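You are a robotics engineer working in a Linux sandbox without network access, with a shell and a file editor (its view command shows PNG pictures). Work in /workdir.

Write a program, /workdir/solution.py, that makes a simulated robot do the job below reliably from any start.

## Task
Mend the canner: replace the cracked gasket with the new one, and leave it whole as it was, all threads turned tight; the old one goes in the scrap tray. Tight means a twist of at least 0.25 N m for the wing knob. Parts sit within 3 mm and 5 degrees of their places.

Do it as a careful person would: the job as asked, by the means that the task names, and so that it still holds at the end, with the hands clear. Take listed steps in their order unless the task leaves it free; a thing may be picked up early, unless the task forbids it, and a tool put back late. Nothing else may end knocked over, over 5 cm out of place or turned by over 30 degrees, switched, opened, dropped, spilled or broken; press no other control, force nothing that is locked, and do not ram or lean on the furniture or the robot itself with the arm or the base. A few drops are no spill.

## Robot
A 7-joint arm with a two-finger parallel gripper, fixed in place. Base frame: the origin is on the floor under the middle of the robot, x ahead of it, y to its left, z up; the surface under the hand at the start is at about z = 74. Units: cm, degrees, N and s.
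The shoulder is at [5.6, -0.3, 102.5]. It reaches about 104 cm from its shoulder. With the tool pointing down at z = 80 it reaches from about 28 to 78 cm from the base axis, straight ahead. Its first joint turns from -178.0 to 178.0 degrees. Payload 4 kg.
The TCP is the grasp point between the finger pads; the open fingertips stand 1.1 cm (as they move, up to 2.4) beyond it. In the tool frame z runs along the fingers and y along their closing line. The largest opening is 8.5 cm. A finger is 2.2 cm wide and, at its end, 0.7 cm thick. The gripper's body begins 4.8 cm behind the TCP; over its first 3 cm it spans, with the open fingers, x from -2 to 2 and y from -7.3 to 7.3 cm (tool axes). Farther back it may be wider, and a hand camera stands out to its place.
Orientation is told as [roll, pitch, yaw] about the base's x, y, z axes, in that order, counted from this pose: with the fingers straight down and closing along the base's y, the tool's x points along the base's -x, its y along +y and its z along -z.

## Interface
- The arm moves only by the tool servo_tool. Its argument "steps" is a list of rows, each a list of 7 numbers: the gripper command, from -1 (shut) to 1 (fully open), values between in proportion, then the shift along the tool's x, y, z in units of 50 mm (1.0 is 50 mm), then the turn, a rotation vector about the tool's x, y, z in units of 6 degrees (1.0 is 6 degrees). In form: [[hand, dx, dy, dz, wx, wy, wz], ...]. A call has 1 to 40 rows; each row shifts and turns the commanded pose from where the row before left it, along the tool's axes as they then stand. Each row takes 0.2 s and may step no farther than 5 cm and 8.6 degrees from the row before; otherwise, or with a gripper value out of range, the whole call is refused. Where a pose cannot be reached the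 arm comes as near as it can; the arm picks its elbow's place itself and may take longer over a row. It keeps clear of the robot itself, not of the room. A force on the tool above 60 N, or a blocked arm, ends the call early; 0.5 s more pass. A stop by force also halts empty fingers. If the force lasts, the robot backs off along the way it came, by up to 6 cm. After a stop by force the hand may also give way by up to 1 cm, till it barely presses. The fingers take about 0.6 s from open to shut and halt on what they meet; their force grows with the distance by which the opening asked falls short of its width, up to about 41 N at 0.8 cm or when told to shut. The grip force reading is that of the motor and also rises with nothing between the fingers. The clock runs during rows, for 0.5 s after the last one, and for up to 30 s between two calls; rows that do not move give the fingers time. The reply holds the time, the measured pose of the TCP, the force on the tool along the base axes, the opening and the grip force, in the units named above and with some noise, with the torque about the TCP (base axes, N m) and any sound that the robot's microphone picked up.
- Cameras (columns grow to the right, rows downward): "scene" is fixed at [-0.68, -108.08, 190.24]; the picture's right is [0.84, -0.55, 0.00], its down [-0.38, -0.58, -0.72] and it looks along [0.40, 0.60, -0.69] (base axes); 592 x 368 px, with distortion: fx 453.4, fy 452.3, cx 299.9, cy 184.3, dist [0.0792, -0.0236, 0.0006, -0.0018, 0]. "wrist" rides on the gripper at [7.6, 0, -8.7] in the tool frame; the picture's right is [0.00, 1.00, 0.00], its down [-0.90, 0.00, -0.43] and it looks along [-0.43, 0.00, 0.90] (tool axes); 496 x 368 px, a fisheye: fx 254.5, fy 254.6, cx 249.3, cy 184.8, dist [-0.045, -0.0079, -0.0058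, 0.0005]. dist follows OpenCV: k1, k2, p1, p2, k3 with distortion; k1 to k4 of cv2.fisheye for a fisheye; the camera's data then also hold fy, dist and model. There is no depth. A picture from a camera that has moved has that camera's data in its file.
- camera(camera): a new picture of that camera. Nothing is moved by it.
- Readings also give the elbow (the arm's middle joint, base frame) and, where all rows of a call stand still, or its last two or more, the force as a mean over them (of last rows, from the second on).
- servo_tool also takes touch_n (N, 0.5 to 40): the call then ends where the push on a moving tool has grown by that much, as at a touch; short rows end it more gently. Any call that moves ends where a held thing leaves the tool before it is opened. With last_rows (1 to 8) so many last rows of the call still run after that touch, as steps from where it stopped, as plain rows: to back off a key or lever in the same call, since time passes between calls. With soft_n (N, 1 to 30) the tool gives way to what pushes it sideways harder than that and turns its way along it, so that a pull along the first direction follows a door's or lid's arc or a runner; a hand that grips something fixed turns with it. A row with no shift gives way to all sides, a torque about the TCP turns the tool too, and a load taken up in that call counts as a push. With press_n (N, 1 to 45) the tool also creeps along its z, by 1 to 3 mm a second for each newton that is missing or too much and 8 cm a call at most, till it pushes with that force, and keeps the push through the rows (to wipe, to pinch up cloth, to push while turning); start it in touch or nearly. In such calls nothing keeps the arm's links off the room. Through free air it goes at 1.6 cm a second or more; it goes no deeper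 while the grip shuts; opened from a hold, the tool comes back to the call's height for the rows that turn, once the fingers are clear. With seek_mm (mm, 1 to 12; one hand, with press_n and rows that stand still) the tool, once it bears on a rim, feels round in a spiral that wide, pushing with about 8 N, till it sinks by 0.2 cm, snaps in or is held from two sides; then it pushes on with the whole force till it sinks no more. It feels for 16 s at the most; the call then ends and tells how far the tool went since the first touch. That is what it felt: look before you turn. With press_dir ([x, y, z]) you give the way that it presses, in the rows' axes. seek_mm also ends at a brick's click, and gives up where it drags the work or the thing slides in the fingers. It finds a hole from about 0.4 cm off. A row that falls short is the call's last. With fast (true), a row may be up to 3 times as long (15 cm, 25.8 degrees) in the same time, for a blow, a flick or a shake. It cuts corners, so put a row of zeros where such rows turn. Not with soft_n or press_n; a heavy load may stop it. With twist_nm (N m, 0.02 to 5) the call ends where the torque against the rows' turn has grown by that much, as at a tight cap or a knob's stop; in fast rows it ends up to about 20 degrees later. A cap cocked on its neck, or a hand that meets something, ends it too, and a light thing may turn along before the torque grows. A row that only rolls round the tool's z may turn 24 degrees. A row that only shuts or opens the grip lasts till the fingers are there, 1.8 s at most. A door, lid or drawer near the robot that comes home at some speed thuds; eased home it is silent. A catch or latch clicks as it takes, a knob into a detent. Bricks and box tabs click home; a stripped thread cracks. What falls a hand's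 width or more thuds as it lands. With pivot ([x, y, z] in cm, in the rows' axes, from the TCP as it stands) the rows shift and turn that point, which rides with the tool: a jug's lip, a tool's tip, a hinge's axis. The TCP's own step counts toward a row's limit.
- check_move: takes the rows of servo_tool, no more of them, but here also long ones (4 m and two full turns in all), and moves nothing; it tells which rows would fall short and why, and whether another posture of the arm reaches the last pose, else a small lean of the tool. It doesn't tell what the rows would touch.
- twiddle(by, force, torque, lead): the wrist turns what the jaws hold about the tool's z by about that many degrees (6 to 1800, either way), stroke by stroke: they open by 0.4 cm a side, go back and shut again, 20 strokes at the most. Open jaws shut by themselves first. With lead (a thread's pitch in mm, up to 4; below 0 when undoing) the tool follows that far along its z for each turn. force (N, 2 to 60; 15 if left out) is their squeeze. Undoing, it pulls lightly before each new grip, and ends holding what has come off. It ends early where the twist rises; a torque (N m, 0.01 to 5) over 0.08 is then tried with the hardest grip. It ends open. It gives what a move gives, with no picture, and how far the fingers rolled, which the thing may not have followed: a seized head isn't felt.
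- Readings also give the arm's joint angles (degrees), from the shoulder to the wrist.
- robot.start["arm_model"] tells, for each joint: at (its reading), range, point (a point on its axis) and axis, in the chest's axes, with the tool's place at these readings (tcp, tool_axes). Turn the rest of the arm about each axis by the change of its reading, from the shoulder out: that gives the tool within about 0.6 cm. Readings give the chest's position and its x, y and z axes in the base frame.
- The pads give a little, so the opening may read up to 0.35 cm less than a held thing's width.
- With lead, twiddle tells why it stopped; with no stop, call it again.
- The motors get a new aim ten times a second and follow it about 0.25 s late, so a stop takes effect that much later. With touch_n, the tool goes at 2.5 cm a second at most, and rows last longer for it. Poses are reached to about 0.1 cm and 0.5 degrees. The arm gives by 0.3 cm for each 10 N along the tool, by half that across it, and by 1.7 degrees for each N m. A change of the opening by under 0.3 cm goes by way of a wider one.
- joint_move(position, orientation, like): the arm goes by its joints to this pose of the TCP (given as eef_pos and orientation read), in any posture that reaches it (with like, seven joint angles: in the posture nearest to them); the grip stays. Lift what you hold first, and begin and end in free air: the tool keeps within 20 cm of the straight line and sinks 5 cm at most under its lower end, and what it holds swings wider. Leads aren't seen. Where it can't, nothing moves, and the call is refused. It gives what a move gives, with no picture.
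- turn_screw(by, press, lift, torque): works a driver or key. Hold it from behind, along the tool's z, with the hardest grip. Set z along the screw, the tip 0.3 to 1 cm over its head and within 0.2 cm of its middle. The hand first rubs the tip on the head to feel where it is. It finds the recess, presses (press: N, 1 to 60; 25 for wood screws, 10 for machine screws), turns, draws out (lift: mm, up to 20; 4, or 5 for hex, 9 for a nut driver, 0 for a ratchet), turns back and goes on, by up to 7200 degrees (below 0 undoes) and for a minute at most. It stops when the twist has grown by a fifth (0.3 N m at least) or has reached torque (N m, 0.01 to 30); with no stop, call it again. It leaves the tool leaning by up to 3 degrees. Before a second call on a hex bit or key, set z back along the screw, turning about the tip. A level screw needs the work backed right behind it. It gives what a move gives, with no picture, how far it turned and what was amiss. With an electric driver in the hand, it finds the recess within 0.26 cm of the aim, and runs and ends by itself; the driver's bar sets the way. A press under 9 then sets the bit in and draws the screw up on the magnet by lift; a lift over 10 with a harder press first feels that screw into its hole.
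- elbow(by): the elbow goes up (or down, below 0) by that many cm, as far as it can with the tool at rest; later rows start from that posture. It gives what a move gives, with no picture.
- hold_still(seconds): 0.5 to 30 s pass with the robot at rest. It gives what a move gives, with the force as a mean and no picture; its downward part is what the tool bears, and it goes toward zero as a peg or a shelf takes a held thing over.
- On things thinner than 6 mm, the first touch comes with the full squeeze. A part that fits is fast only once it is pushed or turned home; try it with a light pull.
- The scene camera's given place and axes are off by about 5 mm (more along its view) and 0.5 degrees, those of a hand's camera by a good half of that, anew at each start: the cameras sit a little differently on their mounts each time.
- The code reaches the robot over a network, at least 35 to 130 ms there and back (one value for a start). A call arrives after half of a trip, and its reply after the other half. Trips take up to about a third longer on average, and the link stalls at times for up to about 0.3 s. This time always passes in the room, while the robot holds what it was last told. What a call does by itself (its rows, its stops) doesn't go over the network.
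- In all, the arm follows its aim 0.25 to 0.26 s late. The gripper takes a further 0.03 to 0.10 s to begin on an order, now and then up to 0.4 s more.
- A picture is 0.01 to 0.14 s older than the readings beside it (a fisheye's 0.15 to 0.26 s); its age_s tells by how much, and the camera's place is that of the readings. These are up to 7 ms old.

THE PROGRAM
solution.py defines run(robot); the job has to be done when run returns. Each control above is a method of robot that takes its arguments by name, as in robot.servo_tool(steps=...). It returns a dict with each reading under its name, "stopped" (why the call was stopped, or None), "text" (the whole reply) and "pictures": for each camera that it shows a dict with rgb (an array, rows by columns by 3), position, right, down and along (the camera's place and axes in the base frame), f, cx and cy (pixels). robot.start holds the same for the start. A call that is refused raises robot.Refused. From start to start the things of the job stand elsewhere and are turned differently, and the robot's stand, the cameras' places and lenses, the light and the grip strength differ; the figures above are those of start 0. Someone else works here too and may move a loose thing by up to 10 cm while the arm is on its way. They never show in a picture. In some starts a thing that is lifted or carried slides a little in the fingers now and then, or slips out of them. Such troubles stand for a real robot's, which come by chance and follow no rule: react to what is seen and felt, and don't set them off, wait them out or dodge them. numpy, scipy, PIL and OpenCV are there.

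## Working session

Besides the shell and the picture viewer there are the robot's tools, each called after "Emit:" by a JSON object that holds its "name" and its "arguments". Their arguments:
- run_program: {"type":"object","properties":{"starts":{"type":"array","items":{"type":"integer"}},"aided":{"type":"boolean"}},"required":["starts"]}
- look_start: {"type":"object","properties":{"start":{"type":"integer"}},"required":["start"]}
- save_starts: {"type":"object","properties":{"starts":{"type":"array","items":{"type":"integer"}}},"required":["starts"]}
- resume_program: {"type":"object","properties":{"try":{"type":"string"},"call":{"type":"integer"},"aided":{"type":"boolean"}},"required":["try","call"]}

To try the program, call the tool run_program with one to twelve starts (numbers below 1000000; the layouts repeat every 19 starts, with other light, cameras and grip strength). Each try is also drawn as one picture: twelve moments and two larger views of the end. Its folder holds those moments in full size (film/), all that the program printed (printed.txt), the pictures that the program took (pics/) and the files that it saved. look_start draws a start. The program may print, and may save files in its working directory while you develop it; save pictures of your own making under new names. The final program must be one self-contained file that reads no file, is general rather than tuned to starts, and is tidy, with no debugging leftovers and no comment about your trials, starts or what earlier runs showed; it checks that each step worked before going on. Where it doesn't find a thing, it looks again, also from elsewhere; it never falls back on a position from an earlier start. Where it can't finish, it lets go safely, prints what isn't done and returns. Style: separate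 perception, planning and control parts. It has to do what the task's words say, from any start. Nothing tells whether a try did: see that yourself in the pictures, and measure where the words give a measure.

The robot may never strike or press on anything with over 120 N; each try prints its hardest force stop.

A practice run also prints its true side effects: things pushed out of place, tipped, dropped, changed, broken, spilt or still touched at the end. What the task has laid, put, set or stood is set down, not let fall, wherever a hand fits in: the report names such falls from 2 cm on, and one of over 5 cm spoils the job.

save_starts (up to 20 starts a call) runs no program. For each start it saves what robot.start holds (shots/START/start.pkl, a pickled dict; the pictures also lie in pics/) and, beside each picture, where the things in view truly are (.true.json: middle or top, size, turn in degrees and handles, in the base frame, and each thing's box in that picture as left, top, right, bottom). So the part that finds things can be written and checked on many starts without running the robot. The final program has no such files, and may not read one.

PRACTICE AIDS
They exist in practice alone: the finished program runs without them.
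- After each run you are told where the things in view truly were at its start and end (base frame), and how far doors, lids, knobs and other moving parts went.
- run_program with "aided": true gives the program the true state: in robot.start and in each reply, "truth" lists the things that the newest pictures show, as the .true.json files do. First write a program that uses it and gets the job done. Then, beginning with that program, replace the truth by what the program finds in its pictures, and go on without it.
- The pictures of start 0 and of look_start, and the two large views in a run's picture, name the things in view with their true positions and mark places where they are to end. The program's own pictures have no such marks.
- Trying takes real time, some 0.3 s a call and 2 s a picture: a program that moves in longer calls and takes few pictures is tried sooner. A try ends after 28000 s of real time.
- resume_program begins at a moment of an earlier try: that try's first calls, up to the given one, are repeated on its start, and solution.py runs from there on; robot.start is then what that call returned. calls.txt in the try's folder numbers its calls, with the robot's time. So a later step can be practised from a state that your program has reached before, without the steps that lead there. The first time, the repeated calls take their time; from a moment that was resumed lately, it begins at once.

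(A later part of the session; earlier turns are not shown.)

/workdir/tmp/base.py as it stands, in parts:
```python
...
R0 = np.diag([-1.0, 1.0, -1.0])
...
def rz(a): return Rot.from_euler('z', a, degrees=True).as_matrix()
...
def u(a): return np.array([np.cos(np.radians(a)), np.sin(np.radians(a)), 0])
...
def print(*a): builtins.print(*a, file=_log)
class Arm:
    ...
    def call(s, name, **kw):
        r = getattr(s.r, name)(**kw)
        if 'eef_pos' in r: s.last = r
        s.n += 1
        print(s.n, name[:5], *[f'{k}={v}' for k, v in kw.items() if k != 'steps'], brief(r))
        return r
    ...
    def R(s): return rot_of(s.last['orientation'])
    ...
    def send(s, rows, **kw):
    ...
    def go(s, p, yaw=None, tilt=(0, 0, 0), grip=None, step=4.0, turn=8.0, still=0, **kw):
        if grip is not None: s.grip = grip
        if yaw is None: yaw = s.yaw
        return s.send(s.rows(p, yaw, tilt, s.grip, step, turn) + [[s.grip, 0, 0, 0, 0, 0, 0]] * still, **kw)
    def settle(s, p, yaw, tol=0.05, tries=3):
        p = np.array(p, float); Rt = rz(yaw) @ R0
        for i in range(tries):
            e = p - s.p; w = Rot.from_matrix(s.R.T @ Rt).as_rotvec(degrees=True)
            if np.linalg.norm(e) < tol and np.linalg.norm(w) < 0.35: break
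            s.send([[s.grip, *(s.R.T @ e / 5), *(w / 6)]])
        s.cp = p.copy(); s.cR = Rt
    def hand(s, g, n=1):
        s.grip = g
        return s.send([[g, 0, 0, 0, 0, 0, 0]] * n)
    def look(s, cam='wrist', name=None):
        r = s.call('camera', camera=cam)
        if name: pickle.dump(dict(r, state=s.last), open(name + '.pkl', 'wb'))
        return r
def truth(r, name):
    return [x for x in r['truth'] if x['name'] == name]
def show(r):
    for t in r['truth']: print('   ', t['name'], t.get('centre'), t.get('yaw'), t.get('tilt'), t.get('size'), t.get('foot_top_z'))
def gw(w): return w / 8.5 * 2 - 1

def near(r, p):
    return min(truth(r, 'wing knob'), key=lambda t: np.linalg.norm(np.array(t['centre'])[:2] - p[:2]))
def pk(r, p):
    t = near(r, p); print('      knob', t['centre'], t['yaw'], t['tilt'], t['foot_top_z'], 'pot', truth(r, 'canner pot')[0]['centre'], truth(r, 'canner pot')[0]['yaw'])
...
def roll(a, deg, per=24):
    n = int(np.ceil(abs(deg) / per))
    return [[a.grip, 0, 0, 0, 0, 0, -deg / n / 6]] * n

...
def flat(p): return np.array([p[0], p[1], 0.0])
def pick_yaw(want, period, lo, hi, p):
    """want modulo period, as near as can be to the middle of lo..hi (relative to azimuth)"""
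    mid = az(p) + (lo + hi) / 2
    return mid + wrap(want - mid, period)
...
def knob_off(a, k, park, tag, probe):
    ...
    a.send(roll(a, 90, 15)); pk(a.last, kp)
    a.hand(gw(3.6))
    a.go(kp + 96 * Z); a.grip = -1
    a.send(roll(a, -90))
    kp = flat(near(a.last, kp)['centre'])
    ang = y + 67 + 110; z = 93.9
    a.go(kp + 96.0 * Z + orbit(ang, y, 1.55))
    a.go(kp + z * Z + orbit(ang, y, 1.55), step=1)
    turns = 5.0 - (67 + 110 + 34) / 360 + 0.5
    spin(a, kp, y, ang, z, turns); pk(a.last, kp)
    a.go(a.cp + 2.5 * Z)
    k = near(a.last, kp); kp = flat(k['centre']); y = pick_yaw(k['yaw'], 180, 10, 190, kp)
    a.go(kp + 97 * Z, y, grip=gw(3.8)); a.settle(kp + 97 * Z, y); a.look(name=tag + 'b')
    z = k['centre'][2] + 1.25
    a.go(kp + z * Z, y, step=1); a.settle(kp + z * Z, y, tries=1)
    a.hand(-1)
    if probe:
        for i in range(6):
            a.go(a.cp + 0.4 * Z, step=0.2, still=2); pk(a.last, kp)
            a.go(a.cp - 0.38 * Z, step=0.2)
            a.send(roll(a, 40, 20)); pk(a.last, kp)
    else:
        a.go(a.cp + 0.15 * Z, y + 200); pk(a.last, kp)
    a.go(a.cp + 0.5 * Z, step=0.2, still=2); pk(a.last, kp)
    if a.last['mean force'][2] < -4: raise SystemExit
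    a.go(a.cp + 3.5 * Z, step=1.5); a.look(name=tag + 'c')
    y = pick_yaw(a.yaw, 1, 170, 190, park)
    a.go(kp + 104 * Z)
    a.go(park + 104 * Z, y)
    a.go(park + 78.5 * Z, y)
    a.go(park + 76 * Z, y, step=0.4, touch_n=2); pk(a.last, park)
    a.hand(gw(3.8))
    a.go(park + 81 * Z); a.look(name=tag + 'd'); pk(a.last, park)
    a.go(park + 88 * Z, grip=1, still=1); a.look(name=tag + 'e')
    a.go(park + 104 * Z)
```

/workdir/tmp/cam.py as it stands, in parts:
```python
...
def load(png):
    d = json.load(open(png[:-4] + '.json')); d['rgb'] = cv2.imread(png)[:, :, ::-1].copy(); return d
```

```bash
cd /workdir; sed -e 's/ T=\[[^]]*\]//' runs/009*/log.txt | cut -c1-150 | sed -n '9,20p;36,100p'
```

```text
9 servo t=16.8 p=[57.46,-8.73,95.79] o=[-0.2,0.4,142.3] F=[3.5,3.6,-0.1] w=2.21 g=31.7
10 servo t=18.4 p=[57.47,-8.72,95.8] o=[-0.2,0.4,142.3] F=[0.9,-0.1,-0.1] mF=[-0.19,-0.02,-0.65] w=5.04 g=0.1
11 servo t=19.5 p=[57.32,-8.94,104.16] o=[-0.2,0.0,142.2] F=[-0.4,0.2,-0.3] w=8.52 g=0.1
12 servo t=20.3 p=[57.21,-8.88,104.02] o=[-0.2,-0.1,142.3] F=[0.4,0.6,-0.6] w=8.52 g=0.0
13 servo t=21.1 p=[57.22,-8.89,104.05] o=[-0.2,-0.1,142.3] F=[0.6,0.2,0.2] w=8.52 g=0.2
14 servo t=21.9 p=[57.15,-8.82,104.06] o=[-0.2,-0.1,142.3] F=[0.6,-0.2,0.6] w=8.52 g=0.0
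15 servo t=22.6 p=[57.16,-8.65,104.06] o=[-0.2,-0.1,142.3] F=[0.1,0.4,-0.1] w=8.52 g=0.1
16 servo t=23.4 p=[57.15,-8.63,104.07] o=[-0.2,-0.1,142.3] F=[0.2,-0.8,-0.2] w=8.52 g=0.1
17 servo t=24.2 p=[57.14,-8.64,104.07] o=[-0.2,-0.1,142.3] F=[0.2,0.2,0.5] w=8.52 g=0.1
18 servo t=24.9 p=[57.07,-8.73,104.05] o=[-0.2,-0.1,142.3] F=[1.2,0.3,-0.6] w=8.52 g=0.1
19 servo t=25.7 p=[57.08,-8.85,104.08] o=[-0.2,-0.1,142.3] F=[0.1,-0.1,-0.7] w=8.52 g=0.0
20 servo t=26.5 p=[57.08,-8.86,104.06] o=[-0.2,-0.1,142.3] F=[0.0,1.4,-0.7] w=8.52 g=0.1
    wing knob [62.6, -21.1, 91.0] -38.0 0 [5.0, 2.4, 2.8] [89.6, 92.4]
    cracked gasket [57.5, -8.7, 88.1] -38.0 0 [22.6, 22.6, 1.2] [87.5, 88.7]
    canner scrap None -97.0 None [26.2, 26.2] None
31 servo t=38.5 p=[65.79,2.01,102.05] o=[0.0,-0.3,141.8] F=[-0.3,-0.2,1.0] w=3.75 g=0.0
32 servo t=39.4 p=[65.91,2.0,96.0] o=[0.0,-0.2,142.0] F=[-0.1,0.3,1.0] w=3.75 g=0.0
33 servo t=40.2 p=[65.71,1.81,95.99] o=[0.1,0.3,142.0] F=[0.4,-0.1,0.0] w=3.75 g=0.1
34 servo t=41.0 p=[65.62,2.03,95.95] o=[0.0,-0.3,142.1] F=[-0.2,0.2,-0.2] w=3.75 g=0.0
35 servo t=41.8 p=[65.7,1.77,96.07] o=[0.1,0.3,142.1] F=[0.0,-0.1,0.7] w=3.75 g=0.1
36 camer camera=wrist 
37 servo t=43.2 p=[65.74,1.6,92.36] o=[0.1,0.2,142.0] F=[0.3,-0.3,0.1] w=3.75 g=0.1
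38 servo t=44.2 p=[65.88,1.81,92.41] o=[-0.2,0.3,142.1] F=[3.4,2.7,-0.6] mF=[2.58,1.76,0.05] w=2.39 g=32.1
39 servo t=46.2 p=[65.76,2.0,92.47] o=[0.0,0.3,-128.0] F=[1.8,2.2,0.2] w=2.23 g=32.4
      knob [65.7, 1.9, 91.0] 28.0 0 [89.6, 92.4] pot [58.4, -7.5, 82.3] -38.0
40 servo t=47.2 p=[65.66,1.73,92.45] o=[0.0,0.3,-128.0] F=[0.7,-1.0,-0.3] mF=[0.35,0.53,-0.2] w=3.64 g=0.0
41 servo t=48.0 p=[65.58,1.68,96.07] o=[0.1,0.3,-128.0] F=[0.3,-0.8,-1.0] w=3.64 g=0.0
42 servo t=50.0 p=[65.75,1.73,96.02] o=[0.0,0.0,141.8] F=[0.3,-0.8,-0.3] w=0.0 g=22.2
43 servo t=50.8 p=[67.96,-0.17,96.09] o=[0.1,-0.1,141.9] F=[0.2,-0.4,-0.3] w=0.0 g=22.6
44 servo t=52.0 p=[67.81,-0.17,93.92] o=[0.1,0.0,141.9] F=[0.5,-0.2,0.1] w=0.0 g=22.4
45 servo t=60.5 p=[66.23,4.38,94.32] o=[-0.1,0.3,142.1] F=[1.0,2.2,-1.4] w=0.0 g=22.7
46 servo t=64.9 p=[66.51,-1.02,94.6] o=[0.1,0.0,142.0] F=[-1.8,-0.9,0.7] w=0.0 g=22.3
      knob [65.6, 2.0, 91.8] -47.0 0 [90.4, 93.2] pot [58.4, -7.4, 82.3] -37.0
47 servo t=65.7 p=[66.71,-1.12,97.11] o=[0.0,0.2,142.0] F=[0.2,0.0,-1.2] w=0.0 g=22.4
48 servo t=66.7 p=[65.68,1.83,97.0] o=[-0.1,0.2,132.9] F=[0.7,0.6,-0.5] w=3.79 g=0.1
49 servo t=67.4 p=[65.55,1.98,97.08] o=[-0.2,0.2,133.0] F=[0.7,-1.2,-0.1] w=3.79 g=0.1
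50 servo t=68.2 p=[65.56,1.96,96.94] o=[0.4,-0.3,133.0] F=[1.0,-0.8,-0.1] w=3.79 g=0.1
51 servo t=69.0 p=[65.67,2.12,97.07] o=[-0.2,0.2,133.0] F=[1.0,-0.2,0.1] w=3.79 g=0.0
52 camer camera=wrist 
53 servo t=70.4 p=[65.42,2.25,92.99] o=[-0.1,0.1,133.0] F=[-0.5,1.0,0.2] w=3.79 g=0.0
54 servo t=71.2 p=[65.62,1.94,93.13] o=[-0.2,0.1,132.9] F=[-0.1,0.0,-0.4] w=3.79 g=0.1
55 servo t=72.2 p=[65.67,2.02,93.14] o=[-0.3,0.2,133.0] F=[2.8,1.1,0.0] mF=[1.17,0.52,0.05] w=2.4 g=31.6
56 servo t=73.8 p=[65.69,2.01,93.14] o=[-0.1,-0.2,133.0] F=[-3.3,2.0,-4.1] mF=[-2.92,2.14,-4.6] w=2.4 g=31.5
      knob [65.6, 2.0, 91.8] -47.0 0 [90.4, 93.2] pot [58.4, -7.4, 82.3] -37.0
57 servo t=74.7 p=[65.68,2.01,93.14] o=[-0.2,-0.2,133.0] F=[-2.0,2.6,0.6] w=2.4 g=31.8
58 servo t=75.8 p=[65.7,2.04,93.16] o=[-0.1,-0.1,173.1] F=[-3.2,1.0,0.8] w=2.4 g=31.8
      knob [65.6, 2.0, 91.8] -7.0 0 [90.4, 93.2] pot [58.4, -7.4, 82.3] -37.0
59 servo t=77.3 p=[65.71,2.04,93.16] o=[-0.1,-0.3,173.1] F=[-2.7,1.7,-3.6] mF=[-2.86,2.42,-2.79] w=2.4 g=31.7
      knob [65.6, 2.0, 91.8] -7.0 0 [90.4, 93.2] pot [58.4, -7.4, 82.3] -37.0
60 servo t=78.3 p=[65.71,2.04,93.16] o=[0.0,-0.2,173.1] F=[-4.3,2.1,1.0] w=2.4 g=32.3
61 servo t=79.5 p=[65.71,2.07,93.18] o=[0.0,0.1,-146.8] F=[-2.7,4.4,1.0] w=2.4 g=31.7
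      knob [65.7, 2.0, 91.8] 33.0 0 [90.4, 93.2] pot [58.4, -7.4, 82.3] -37.0
62 servo t=81.0 p=[65.76,2.01,93.18] o=[0.0,0.0,-146.7] F=[-2.3,4.1,-2.8] mF=[-2.0,3.66,-3.36] w=2.4 g=31.8
      knob [65.7, 2.0, 91.8] 33.0 0 [90.4, 93.2] pot [58.5, -7.4, 82.3] -38.0
63 servo t=82.0 p=[65.76,2.01,93.18] o=[0.0,0.0,-146.7] F=[-3.1,3.4,1.9] w=2.4 g=31.8
64 servo t=83.2 p=[65.75,2.02,93.2] o=[0.0,0.1,-106.8] F=[-4.1,4.6,0.8] w=2.4 g=31.5
      knob [65.7, 2.0, 91.8] 73.0 0 [90.4, 93.2] pot [58.5, -7.4, 82.3] -38.0
65 servo t=84.8 p=[65.8,2.0,93.2] o=[0.0,0.1,-106.8] F=[-2.2,3.9,-3.0] mF=[-3.17,3.61,-3.29] w=2.4 g=31.8
      knob [65.8, 2.0, 91.8] 73.0 0 [90.4, 93.2] pot [58.5, -7.5, 82.3] -38.0
66 servo t=85.7 p=[65.82,1.99,93.18] o=[0.1,0.1,-106.8] F=[-1.7,3.2,2.2] w=2.4 g=31.7
67 servo t=87.0 p=[65.78,1.98,93.2] o=[0.2,0.1,-67.0] F=[-1.4,4.0,2.9] w=2.4 g=32.0
      knob [65.8, 1.9, 91.8] 113.0 0 [90.4, 93.2] pot [58.5, -7.5, 82.3] -38.0
68 servo t=88.6 p=[65.79,1.97,93.2] o=[0.1,0.2,-66.9] F=[-0.4,3.6,-4.2] mF=[-0.7,3.35,-3.61] w=2.4 g=31.3
      knob [65.8, 1.9, 91.8] 113.0 0 [90.4, 93.2] pot [58.5, -7.5, 82.3] -38.0
69 servo t=89.5 p=[65.79,1.97,93.2] o=[0.1,0.2,-66.9] F=[-0.6,2.5,1.3] w=2.4 g=31.8
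70 servo t=90.8 p=[65.78,1.95,93.22] o=[0.1,0.2,-26.7] F=[-1.3,3.2,3.6] w=2.4 g=31.8
      knob [65.8, 1.9, 91.8] 153.0 0 [90.4, 93.2] pot [58.5, -7.5, 82.3] -38.0
71 servo t=92.4 p=[65.78,1.95,93.22] o=[0.1,0.3,-26.7] F=[-1.1,3.6,-4.2] mF=[-1.13,3.83,-3.52] w=2.4 g=32.1
      knob [65.8, 1.9, 91.8] 153.0 0 [90.4, 93.2] pot [58.5, -7.5, 82.3] -38.0
72 servo t=93.4 p=[65.78,1.95,93.22] o=[0.0,0.3,-26.7] F=[-1.7,3.0,0.6] w=2.4 g=31.9
73 servo t=94.6 p=[65.79,1.93,93.23] o=[0.1,0.2,13.2] F=[-4.2,2.8,3.3] w=2.4 g=31.9
      knob [65.8, 1.9, 91.9] -167.0 0 [90.5, 93.3] pot [58.5, -7.5, 82.3] -38.0
74 servo t=96.2 p=[65.79,1.93,93.24] o=[0.1,0.2,13.3] F=[1.0,3.0,-4.3] mF=[1.3,2.92,-4.71] w=2.4 g=31.7
      knob [65.8, 1.9, 91.9] -167.0 0 [90.5, 93.3] pot [58.5, -7.5, 82.3] -38.0
```

```bash
cd /workdir; python3 - <<'E'
s=open('tmp/base.py').read()
s=s.replace("turns = 5.0 - (67 + 110 + 34) / 360 + 0.5","turns = 5.75 - (67 + 110 + 34) / 360 + 0.0")
s=s.replace("    if a.last['mean force'][2] < -4: raise SystemExit\n","    if a.last['mean force'][2] < -3: raise SystemExit\n    park_knob(a, kp, park, tag)\ndef park_knob(a, kp, park, tag):\n")
i=s.index("    def settle("); j=s.index("    def hand(s, g")
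s=s[:i]+'''    def settle(s, p, yaw, tol=0.08, tries=3):
        p = np.array(p, float); Rt = rz(yaw) @ R0
        for i in range(tries):
            e = p - s.p
            if np.linalg.norm(e) < tol: break
            s.send([[s.grip, *(s.R.T @ e * 0.7 / 5), 0, 0, 0]])
'''+s[j:]
open('tmp/base.py','w').write(s)
E
cat tmp/base.py > solution.py; cat >> solution.py <<'E'
def run(robot):
    a = Arm(robot); a.grip = -1
    kp = np.array([65.8, 1.9, 0])
    ks = [k for k in truth(robot.start, 'wing knob') if np.linalg.norm(flat(k['centre']) - kp) > 5]
    a.hand(gw(3.8)); a.go(kp + 97 * Z); a.send(roll(a, -180)); a.go(kp + 93.15 * Z, step=1); a.hand(-1)
    a.go(a.cp + 0.3 * Z)
    for i in range(8):
        a.send(roll(a, 30, 15) + [[-1, 0, 0, 0, 0, 0, 0]] * 2); pk(a.last, kp)
        if near(a.last, kp)['centre'][2] > 92.05: break
    a.go(a.cp + 0.5 * Z, step=0.2, still=2); pk(a.last, kp)
    if a.last['mean force'][2] < -3: return
    parks = [np.array([34, -6, 0.]), np.array([34, -16, 0.]), np.array([34, -26, 0.])]
    park_knob(a, kp, parks[0], 'k0')
    for i, k in enumerate(ks):
        knob_off(a, k, parks[i + 1], f'k{i + 1}', False)
    r = a.look('scene'); show(r)
    c = flat(truth(r, 'cracked gasket')[0]['centre']); yaw = truth(r, 'canner pot')[0]['yaw']
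    y = pick_yaw(yaw, 180, 90, 270, c)
    a.go(c + 104 * Z, y, grip=gw(5), still=1); a.look(name='l0')
    a.go(c + 98 * Z); a.go(c + 95.7 * Z, step=1); a.settle(c + 95.7 * Z, y); a.hand(-1)
    a.look(name='l1')
    a.go(c + 99 * Z, step=0.4, still=3); show(a.look(name='l2'))
    a.go(c + 101 * Z)
    L = np.array([62, 32, 0.])
    a.go(L + 101 * Z, step=2.5)
    a.go(L + 83 * Z, step=2.5); show(a.look(name='l3'))
    a.go(L + 80 * Z, step=0.3, touch_n=6); a.call('hold_still', seconds=0.5)
    a.hand(gw(5)); a.go(L + 90 * Z, grip=1, still=1); show(a.look(name='l4'))
    a.go(L + 104 * Z)
    for i, yy in enumerate((90, 180)):
        a.go(c + 102 * Z, yy, still=1); a.look(name=f'o{i}')
    a.go(c + 96 * Z - 8 * u(0), 180, still=1); show(a.look(name='o2'))
E
```

```text
(no output)
```

Emit:
{"name": "resume_program", "arguments": {"try": "009_start3", "call": 74, "aided": true}}

```text
start 3: the program ran to its end; ended at 171 s after 49 calls; force stops 0; side effects: canner knob1 is still touched; picture: runs/010_start3/film.png
truly, at the start (base frame, cm): canner pot middle [73.6, -0.1, 82.3], turned -38.0 degrees; gasket middle [38.9, 17.0, 74.6], turned -97.0 degrees; canner lid middle [73.6, -0.1, 92.9], turned -38.0 degrees; wing knob middle [81.0, 9.2, 91.0], turned -38.0 degrees; wing knob middle [59.4, 0.7, 91.0], turned -38.0 degrees; wing knob middle [77.6, -13.8, 91.0], turned -38.0 degrees; cracked gasket middle [72.7, -1.3, 88.1], turned -38.0 degrees; canner scrap top [39.6, -51.9, 74.4], turned -97.0 degrees
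truly, at the end (base frame, cm): canner pot middle [58.6, -7.5, 82.4], turned -38.0 degrees; gasket middle [38.9, 17.0, 74.6], turned -97.0 degrees; canner lid middle [58.8, -7.5, 93.0], turned -38.0 degrees; wing knob middle [34.0, -6.6, 75.4], turned 173.0 degrees; wing knob middle [44.5, -6.8, 92.0], turned -112.0 degrees; wing knob middle [62.8, -21.1, 91.0], turned -38.0 degrees; cracked gasket middle [57.8, -8.7, 88.2], turned -38.0 degrees; canner scrap top [39.6, -51.9, 74.4], turned -97.0 degrees
```

```bash
cd /workdir; sed -e 's/ T=\[[^]]*\]//' runs/010*/log.txt | cut -c1-140 | grep -e knob -e mF -e stopped -e lid -e crack | head -70
```

```text
1 servo t=97.6 p=[65.79,1.91,93.26] o=[0.0,0.2,13.2] F=[0.3,0.9,-0.1] mF=[-0.33,0.54,0.04] w=3.83 g=0.0
5 servo t=103.7 p=[65.78,1.89,93.61] o=[-0.3,0.3,-166.9] F=[-0.2,0.6,0.9] mF=[-0.01,0.06,0.14] w=2.38 g=31.7
7 servo t=105.8 p=[65.81,1.88,93.63] o=[-0.1,0.0,-136.8] F=[1.2,3.3,-5.5] mF=[1.1,2.63,-5.18] w=2.38 g=31.7
      knob [65.8, 1.9, 91.9] -137.0 0 [90.5, 93.3] pot [58.5, -7.5, 82.3] -38.0
8 servo t=107.2 p=[65.82,1.86,93.64] o=[0.0,0.3,-106.8] F=[1.1,1.3,-4.7] mF=[0.92,2.15,-4.53] w=2.38 g=31.8
      knob [65.8, 1.9, 91.9] -107.0 0 [90.5, 93.3] pot [58.5, -7.5, 82.3] -38.0
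9 servo t=108.5 p=[65.85,1.88,93.66] o=[0.1,-0.1,-77.0] F=[-0.1,0.7,-3.3] mF=[0.2,1.69,-3.57] w=2.38 g=32.2
      knob [65.8, 1.9, 91.9] -77.0 0 [90.5, 93.3] pot [58.5, -7.5, 82.3] -38.0
10 servo t=109.9 p=[65.87,1.89,93.67] o=[0.1,-0.1,-46.7] F=[0.3,2.0,-5.2] mF=[0.88,0.8,-5.77] w=2.38 g=31.9
      knob [65.8, 1.9, 91.9] -47.0 0 [90.5, 93.3] pot [58.5, -7.5, 82.3] -38.0
11 servo t=111.3 p=[65.85,1.83,93.9] o=[0.2,-0.2,-16.9] F=[0.1,0.1,-0.4] mF=[0.18,-0.22,0.2] w=2.38 g=31.7
      knob [65.8, 1.8, 92.1] -17.0 0 [90.7, 93.5] pot [58.5, -7.5, 82.3] -38.0
12 servo t=112.9 p=[65.77,1.89,94.38] o=[0.2,-0.2,-16.9] F=[0.0,0.1,-0.3] mF=[0.33,-0.02,-0.21] w=2.38 g=31.7
      knob [65.7, 1.9, 92.6] -17.0 0 [91.2, 94.0] pot [58.5, -7.5, 82.3] -38.0
18 servo touch_n=2 stopped=stopped in row 3: the force on the tool changed by as much as was aske t=123.3 p=[33.9,-6.07,78.81] o=[-1.0,2.6,1
      knob [34.0, -6.1, 77.0] 168.0 3 [75.5, 78.6] pot [58.6, -7.4, 82.3] -38.0
19 servo t=124.3 p=[33.9,-6.08,78.82] o=[-1.0,2.6,167.7] F=[0.3,0.0,0.1] mF=[-0.12,-0.17,0.1] w=3.74 g=0.1
      knob [34.0, -6.6, 75.4] 173.0 0 [74.0, 76.8] pot [58.6, -7.4, 82.3] -38.0
32 servo t=135.1 p=[44.4,-6.7,92.19] o=[0.0,-0.2,142.2] F=[2.1,2.6,-0.1] mF=[0.85,1.2,0.04] w=2.4 g=32.0
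      knob [44.4, -6.7, 91.0] 29.0 0 [89.6, 92.4] pot [58.6, -7.4, 82.3] -38.0
34 servo t=137.9 p=[44.43,-6.87,92.13] o=[-0.1,-0.1,-128.0] F=[0.4,0.0,-0.1] mF=[0.07,0.79,0.39] w=3.63 g=0.0
      knob [44.4, -6.7, 91.8] 43.0 0 [90.4, 93.2] pot [58.6, -7.4, 82.3] -38.0
47 servo t=163.8 p=[44.41,-6.73,93.01] o=[0.1,0.1,48.0] F=[-1.5,0.1,0.2] mF=[-0.52,0.31,0.48] w=2.39 g=31.9
      knob [44.4, -6.7, 91.9] -112.0 0 [90.5, 93.3] pot [58.6, -7.4, 82.3] -38.0
49 servo t=170.9 p=[44.51,-6.8,93.25] o=[-0.3,0.0,-111.9] F=[2.8,-0.6,-15.9] mF=[2.39,-0.01,-15.58] w=2.39 g=31.6
      knob [44.5, -6.8, 92.0] -112.0 0 [90.6, 93.4] pot [58.6, -7.5, 82.4] -38.0
```

```bash
cd /workdir; grep -E '^(13|14|15|16|17|18|19|20|22|24|25|26|27|4[4-9]) ' runs/010*/log.txt | cut -c1-250; python3 - <<'E'
import pickle
for n in ('k0c','k0d','k0e','k1a','k1b'):
    s=pickle.load(open(f'runs/010_start3/{n}.pkl','rb'))['state']; print(n, s['joint angles'], s['elbow'])
E
```

```text
13 servo t=114.0 p=[65.73,1.83,97.76] o=[0.2,-0.2,-16.9] F=[-0.7,0.0,-0.9] T=[-0.01,0.0,0.01] w=2.38 g=32.1
14 camer camera=wrist 
15 servo t=115.1 p=[65.67,1.73,104.37] o=[0.2,-0.1,-17.0] F=[0.7,0.3,-0.6] T=[-0.01,0.04,0.01] w=2.38 g=31.7
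16 servo t=120.1 p=[33.82,-5.88,104.05] o=[-0.2,0.1,168.0] F=[1.5,-1.5,0.1] T=[0.09,0.05,0.02] w=2.38 g=31.2
17 servo t=122.2 p=[33.92,-6.16,79.04] o=[-0.9,2.1,167.7] F=[-6.7,-3.0,7.6] T=[0.21,-1.33,-0.27] w=2.38 g=32.3
18 servo touch_n=2 stopped=stopped in row 3: the force on the tool changed by as much as was aske t=123.3 p=[33.9,-6.07,78.81] o=[-1.0,2.6,167.7] F=[-0.5,-0.1,0.0] T=[0.0,-0.08,0.0] w=2.38 g=32.0
19 servo t=124.3 p=[33.9,-6.08,78.82] o=[-1.0,2.6,167.7] F=[0.3,0.0,0.1] mF=[-0.12,-0.17,0.1] T=[-0.02,-0.04,0.0] w=3.74 g=0.1
20 servo t=125.1 p=[33.88,-6.11,80.91] o=[-0.2,-0.1,167.7] F=[-2.9,1.0,-0.6] T=[0.03,-0.32,-0.01] w=3.74 g=0.1
22 servo t=126.3 p=[34.09,-6.1,87.95] o=[0.0,-0.3,167.7] F=[-0.4,0.4,-0.2] T=[-0.05,-0.03,-0.03] w=8.5 g=0.0
24 servo t=127.8 p=[34.41,-5.95,103.98] o=[0.0,-0.1,167.6] F=[0.2,0.3,0.0] T=[0.01,0.04,0.01] w=8.5 g=0.1
25 servo t=129.4 p=[44.61,-6.68,101.88] o=[0.2,-0.3,142.1] F=[0.3,-0.6,-0.9] T=[-0.01,0.0,-0.01] w=3.84 g=0.0
26 servo t=130.3 p=[44.53,-6.72,96.1] o=[0.2,-0.3,142.1] F=[0.3,0.4,0.5] T=[0.01,0.02,0.0] w=3.84 g=0.0
27 servo t=131.1 p=[44.3,-6.71,96.0] o=[0.2,-0.2,142.1] F=[0.2,-0.4,0.5] T=[0.02,-0.01,0.0] w=3.84 g=0.0
44 camer camera=wrist 
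45 servo t=162.1 p=[44.38,-6.65,92.81] o=[0.1,0.1,48.0] F=[-1.0,0.0,-0.2] T=[0.0,0.02,0.02] w=3.8 g=0.0
46 servo t=162.8 p=[44.42,-6.75,93.0] o=[0.0,0.1,48.0] F=[-0.3,-0.6,1.0] T=[-0.03,0.0,-0.02] w=3.8 g=0.1
47 servo t=163.8 p=[44.41,-6.73,93.01] o=[0.1,0.1,48.0] F=[-1.5,0.1,0.2] mF=[-0.52,0.31,0.48] T=[0.0,0.01,0.04] w=2.39 g=31.9
48 servo t=169.4 p=[44.41,-6.69,93.09] o=[0.0,0.0,-112.0] F=[1.4,1.7,-6.1] T=[0.0,0.01,-0.03] w=2.39 g=31.8
49 servo t=170.9 p=[44.51,-6.8,93.25] o=[-0.3,0.0,-111.9] F=[2.8,-0.6,-15.9] mF=[2.39,-0.01,-15.58] T=[-0.01,-0.03,0.01] w=2.39 g=31.6
k0c [-21.7, 58.6, -73.2, 54.3, 55.2, 95.6, 133.3] [38.73, -13.97, 124.73]
k0d [-40.2, 28.9, -36.0, 133.5, 37.3, 27.6, -38.7] [20.82, -13.45, 139.63]
k0e [-52.7, 20.0, -50.0, 127.4, 22.9, 42.0, -25.3] [13.83, -11.62, 142.29]
k1a [-40.5, 21.4, -40.7, 102.9, 15.6, 61.7, -43.6] [16.8, -10.32, 141.8]
k1b [7.4, 16.2, 22.4, 103.4, -6.9, 61.9, -114.5] [18.11, 0.62, 142.74]
```

```bash
cd /workdir; python3 - <<'E'
s=open('tmp/base.py').read()
s=s.replace("turns = 5.75 - (67 + 110 + 34) / 360 + 0.0","turns = 5.75 - (67 - 36) / 360")
s=s.replace("y = pick_yaw(a.yaw, 1, 170, 190, park)","y = 270")
s=s.replace("a.go(a.cp + 0.15 * Z, y + 200); pk(a.last, kp)","a.go(a.cp + 0.2 * Z); a.send(roll(a, 160, 20)); pk(a.last, kp)")
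s=s.replace("if a.last['mean force'][2] < -3: raise SystemExit","if a.last['mean force'][2] < -3: raise ValueError")
open('tmp/base.py','w').write(s)
s=open('solution.py').read()
s=s[s.index('def run(robot)'):]
i=s.index("    kp = np.array([65.8"); j=s.index("    r = a.look('scene')")
s=s[:i]+'''    kp = np.array([44.4, -6.7, 0])
    ks = [near(robot.start, np.array([62.8, -21]))]
    a.go(a.cp - 0.1 * Z); a.hand(gw(3.8)); a.go(kp + 97 * Z); a.send(roll(a, -180)); a.go(kp + 93.15 * Z, step=1); a.hand(-1)
    a.go(a.cp + 0.2 * Z); a.send(roll(a, 120, 20)); pk(a.last, kp)
    a.go(a.cp + 0.5 * Z, step=0.2, still=2); pk(a.last, kp)
    if a.last['mean force'][2] < -3: return
    park_knob(a, kp, np.array([33, -16, 0.]), 'k1')
    knob_off(a, ks[0], np.array([33, -26, 0.]), 'k2', False)
'''+s[j:]
open('solution.py','w').write(open('tmp/base.py').read()+s)
E
```

```text
(no output)
```

Emit:
{"name": "resume_program", "arguments": {"try": "010_start3", "call": 49, "aided": true}}

```text
start 3: the program crashed; ended at 144 s after 49 calls; force stops 3, the hardest at 73 N; side effects: canner knob2 is still touched; picture: runs/011_start3/film.png
truly, at the start (base frame, cm): canner pot middle [73.6, -0.1, 82.3], turned -38.0 degrees; gasket middle [38.9, 17.0, 74.6], turned -97.0 degrees; canner lid middle [73.6, -0.1, 92.9], turned -38.0 degrees; wing knob middle [81.0, 9.2, 91.0], turned -38.0 degrees; wing knob middle [59.4, 0.7, 91.0], turned -38.0 degrees; wing knob middle [77.6, -13.8, 91.0], turned -38.0 degrees; cracked gasket middle [72.7, -1.3, 88.1], turned -38.0 degrees; canner scrap top [39.6, -51.9, 74.4], turned -97.0 degrees
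truly, at the end (base frame, cm): canner pot middle [52.7, -9.9, 82.3], turned 33.0 degrees; gasket middle [38.9, 17.0, 74.6], turned -97.0 degrees; canner lid middle [52.7, -9.8, 92.9], turned 33.0 degrees; wing knob middle [46.1, 0.1, 91.8], turned 23.0 degrees; wing knob middle [47.4, -23.1, 91.0], turned 33.0 degrees; wing knob middle [66.9, -10.4, 91.1], turned 170.0 degrees; cracked gasket middle [53.5, -11.2, 88.1], turned 33.0 degrees; canner scrap top [39.6, -51.9, 74.4], turned -97.0 degrees
Traceback (most recent call last):
  File "solution.py", line 173, in run
    knob_off(a, ks[0], np.array([33, -26, 0.]), 'k2', False)
    ~~~~~~~~^^^^^^^^^^^^^^^^^^^^^^^^^^^^^^^^^^^^^^^^^^^^^^^^
  File "solution.py", line 151, in knob_off
    if a.last['mean force'][2] < -3: raise ValueError
                                     ^^^^^^^^^^^^^^^^
ValueError
```

```bash
cd /workdir; sed -e 's/ T=\[[^]]*\]//' runs/011*/log.txt | cut -c1-190 | grep -e '  knob' -e mF -e stopped -e lid  | head -70; tail -3 runs/011*/calls.txt
```

```text
2 servo t=69.4 p=[65.56,1.98,96.95] o=[0.4,-0.3,133.0] F=[-0.8,0.2,0.3] mF=[-0.21,0.19,0.17] w=3.8 g=0.0
6 servo stopped=stopped in row 1: the force on the tool passed its limit at 60 N (the  t=76.5 p=[44.25,-7.14,94.51] o=[-2.3,0.2,-47.6] F=[0.1,0.1,-0.2] mF=[7.86,2.13,31.76] w=0.0 g=0.0
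      knob [43.7, 2.1, 91.8] 4.0 0 [90.4, 93.2] pot [46.6, -9.4, 82.3] 14.0
9 servo t=80.9 p=[44.3,-7.16,95.14] o=[0.1,-0.2,72.4] F=[0.1,-0.7,-0.3] mF=[-0.16,0.41,0.18] w=0.0 g=0.1
      knob [43.7, 2.1, 91.8] 4.0 0 [90.4, 93.2] pot [46.6, -9.4, 82.3] 14.0
14 servo stopped=stopped in row 6: the force on the tool passed its limit at 60 N (the  t=90.5 p=[33.19,-15.98,87.52] o=[0.1,0.6,-90.1] F=[-0.6,0.8,0.3] w=0.0 g=0.1
15 servo touch_n=2 stopped=stopped in row 2: the force on the tool changed by as much as was aske t=91.4 p=[33.23,-15.98,87.52] o=[0.1,0.5,-90.1] F=[0.5,0.1,0.0] w=0.0 g=0.1
      knob [37.4, -20.2, 91.0] 14.0 0 [89.6, 92.4] pot [46.6, -9.4, 82.3] 14.0
16 servo t=92.5 p=[33.01,-16.1,87.78] o=[0.7,0.6,-90.2] F=[-7.4,-1.8,7.3] mF=[-5.71,-1.35,5.26] w=3.7 g=0.0
17 servo stopped=stopped in row 2: the force on the tool passed its limit at 73 N (the  t=93.5 p=[33.19,-16.14,87.6] o=[3.6,0.6,-90.0] F=[-3.2,1.4,6.3] w=3.65 g=0.1
      knob [38.0, -20.2, 91.0] 15.0 0 [89.6, 92.4] pot [47.1, -9.3, 82.3] 15.0
29 servo t=106.6 p=[62.67,-21.2,91.85] o=[0.6,-0.6,142.7] F=[0.1,0.1,-0.1] mF=[0.04,0.15,-0.07] w=0.02 g=22.8
      knob [62.0, -13.6, 91.0] 16.0 0 [89.6, 92.4] pot [48.6, -8.9, 82.3] 16.0
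31 servo t=109.3 p=[62.7,-21.16,91.97] o=[-0.5,-0.7,-127.1] F=[0.4,0.6,-0.1] mF=[-0.06,-0.05,-0.12] w=3.6 g=0.0
      knob [66.9, -10.4, 91.0] 33.0 0 [89.6, 92.4] pot [52.7, -9.9, 82.3] 33.0
46 servo t=139.2 p=[66.94,-10.36,92.02] o=[0.1,0.5,32.8] F=[0.6,0.5,2.6] mF=[-0.44,0.23,2.34] w=2.4 g=31.9
      knob [66.9, -10.4, 91.1] 170.0 0 [89.7, 92.5] pot [52.7, -9.9, 82.3] 33.0
49 servo t=144.2 p=[66.86,-10.4,92.09] o=[0.2,-1.0,-166.9] F=[-3.3,1.2,-6.9] mF=[-3.31,1.68,-6.72] w=2.25 g=31.8
      knob [66.9, -10.4, 91.1] 170.0 0 [89.7, 92.5] pot [52.7, -9.9, 82.3] 33.0
96 140.0 s servo_tool
97 142.6 s servo_tool
98 144.2 s servo_tool
```

Emit:
{"name": "resume_program", "arguments": {"try": "010_start3", "call": 123, "aided": true}}

```text
start 3: the program ran to its end; ended at 292 s after 85 calls; force stops 0; side effects: none; picture: runs/012_start3/film.png
truly, at the start (base frame, cm): canner pot middle [73.6, -0.1, 82.3], turned -38.0 degrees; gasket middle [38.9, 17.0, 74.6], turned -97.0 degrees; canner lid middle [73.6, -0.1, 92.9], turned -38.0 degrees; wing knob middle [81.0, 9.2, 91.0], turned -38.0 degrees; wing knob middle [59.4, 0.7, 91.0], turned -38.0 degrees; wing knob middle [77.6, -13.8, 91.0], turned -38.0 degrees; cracked gasket middle [72.7, -1.3, 88.1], turned -38.0 degrees; canner scrap top [39.6, -51.9, 74.4], turned -97.0 degrees
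truly, at the end (base frame, cm): canner pot middle [58.6, -7.5, 82.3], turned -38.0 degrees; gasket middle [38.9, 17.0, 74.6], turned -97.0 degrees; canner lid middle [62.9, 33.2, 78.2], turned -38.0 degrees; wing knob middle [34.0, -6.6, 75.4], turned 173.0 degrees; wing knob middle [33.0, -16.1, 75.4], turned 90.0 degrees; wing knob middle [33.0, -25.9, 75.4], turned 88.0 degrees; cracked gasket middle [57.7, -8.7, 88.1], turned -38.0 degrees; canner scrap top [39.6, -51.9, 74.4], turned -97.0 degrees
```

```bash
cd /workdir; sed -e 's/ T=\[[^]]*\]//' runs/012*/log.txt | cut -c1-190 | grep -e '  knob' -e mF -e stopped -e lid  | head -70; tail -3 runs/012*/calls.txt
```

```text
2 servo t=174.0 p=[44.41,-6.77,93.11] o=[0.2,-0.1,-111.9] F=[0.4,0.7,-0.4] mF=[-0.26,0.04,-0.27] w=3.79 g=0.0
6 servo t=180.3 p=[44.35,-6.84,93.8] o=[-0.1,0.1,68.0] F=[2.4,-1.7,0.0] mF=[1.4,-0.95,-0.11] w=2.39 g=31.6
      knob [44.4, -6.7, 92.1] 7.0 0 [90.7, 93.5] pot [58.6, -7.5, 82.3] -38.0
9 servo t=184.7 p=[44.29,-6.66,94.51] o=[0.3,0.2,-171.7] F=[0.6,0.0,0.8] mF=[-0.16,0.01,-0.41] w=2.39 g=32.1
      knob [44.2, -6.7, 92.6] 8.0 0 [91.2, 94.0] pot [58.6, -7.5, 82.3] -38.0
15 servo touch_n=2 stopped=stopped in row 7: the force on the tool changed by as much as was aske t=193.6 p=[32.97,-16.04,77.31] o=[0.1,0.0,-90.0] F=[0.5,0.1,0.3] w=2.39 g=31.7
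      knob [33.0, -16.1, 75.4] 90.0 0 [74.0, 76.8] pot [58.6, -7.5, 82.3] -38.0
16 servo t=194.9 p=[32.97,-16.02,77.31] o=[0.1,0.0,-90.0] F=[-0.9,0.3,-0.6] mF=[-0.06,-0.02,0.02] w=3.77 g=0.2
      knob [33.0, -16.1, 75.4] 90.0 0 [74.0, 76.8] pot [58.6, -7.5, 82.3] -38.0
27 servo t=206.7 p=[62.72,-21.08,92.54] o=[0.5,-0.2,141.9] F=[-2.7,-1.5,0.4] mF=[-1.41,-1.35,0.59] w=2.41 g=31.8
      knob [62.7, -21.1, 91.0] 28.0 0 [89.6, 92.4] pot [58.6, -7.5, 82.3] -38.0
29 servo t=209.8 p=[62.68,-21.04,92.55] o=[0.2,-0.2,-127.9] F=[0.4,0.1,0.4] mF=[-0.17,-0.37,0.2] w=3.65 g=0.0
      knob [62.7, -21.1, 91.9] -134.0 0 [90.5, 93.3] pot [58.6, -7.5, 82.3] -38.0
44 servo t=238.3 p=[62.68,-21.08,93.25] o=[-0.1,0.0,46.8] F=[-2.2,2.2,2.0] mF=[-1.39,1.05,0.45] w=2.39 g=31.6
      knob [62.6, -21.1, 92.0] 25.0 1 [90.6, 93.4] pot [58.6, -7.5, 82.3] -38.0
47 servo t=243.4 p=[62.66,-21.04,93.89] o=[0.1,-0.2,-153.2] F=[-0.5,-0.1,-0.5] mF=[0.0,0.36,-0.26] w=2.39 g=31.9
      knob [62.7, -21.0, 92.5] 25.0 1 [91.1, 93.9] pot [58.6, -7.5, 82.3] -38.0
53 servo touch_n=2 stopped=stopped in row 7: the force on the tool changed by as much as was aske t=251.9 p=[32.95,-25.92,76.77] o=[-0.2,-0.2,-90.0] F=[-0.5,0.6,1.1] w=2.39 g=32.2
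      knob [33.0, -25.9, 75.4] 88.0 0 [74.0, 76.8] pot [58.6, -7.5, 82.3] -38.0
54 servo t=252.9 p=[32.95,-25.92,76.77] o=[-0.2,-0.3,-90.0] F=[-0.5,-0.4,-0.4] mF=[-0.23,0.01,0.14] w=3.8 g=0.0
      knob [33.0, -25.9, 75.4] 88.0 0 [74.0, 76.8] pot [58.6, -7.5, 82.3] -38.0
    canner lid [58.6, -7.5, 92.9] -38.0 0 [26.2, 26.7, 8.5] [88.7, 97.2]
66 servo t=265.6 p=[57.65,-8.67,95.74] o=[-0.1,0.0,142.0] F=[-0.7,-1.1,0.3] mF=[0.04,-0.45,0.39] w=2.22 g=31.8
68 servo t=268.7 p=[57.59,-8.82,98.99] o=[-0.1,-0.1,142.1] F=[-0.2,-0.5,-7.0] mF=[0.05,-0.08,-6.93] w=2.22 g=32.3
    canner lid [58.6, -7.6, 96.2] -38.0 0 [26.2, 26.7, 8.5] [91.9, 100.5]
    canner lid [63.0, 33.1, 80.3] -38.0 0 [26.2, 26.7, 8.5] [76.0, 84.7]
74 servo touch_n=6 stopped=stopped in row 9: the force on the tool changed by as much as was aske t=278.5 p=[61.94,32.02,81.04] o=[-0.1,0.0,142.1] F=[-0.5,-0.2,-5.8] w=2.22 g=31.8
75 hold_ seconds=0.5 t=279.5 p=[61.95,32.01,81.05] o=[-0.1,0.0,142.1] F=[0.1,-0.2,-5.7] mF=[0.02,-0.04,-5.34] w=2.22 g=31.6
76 servo t=280.5 p=[61.95,32.02,81.07] o=[-0.1,0.0,142.1] F=[0.4,0.2,0.3] mF=[-0.22,-0.12,-0.97] w=5.04 g=0.0
    canner lid [62.9, 33.2, 78.2] -38.0 0 [26.2, 26.7, 8.5] [74.0, 82.5]
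    canner lid [62.9, 33.2, 78.2] -38.0 0 [26.2, 26.7, 8.5] [74.0, 82.5]
206 290.2 s camera
207 291.6 s servo_tool
208 291.6 s camera
```

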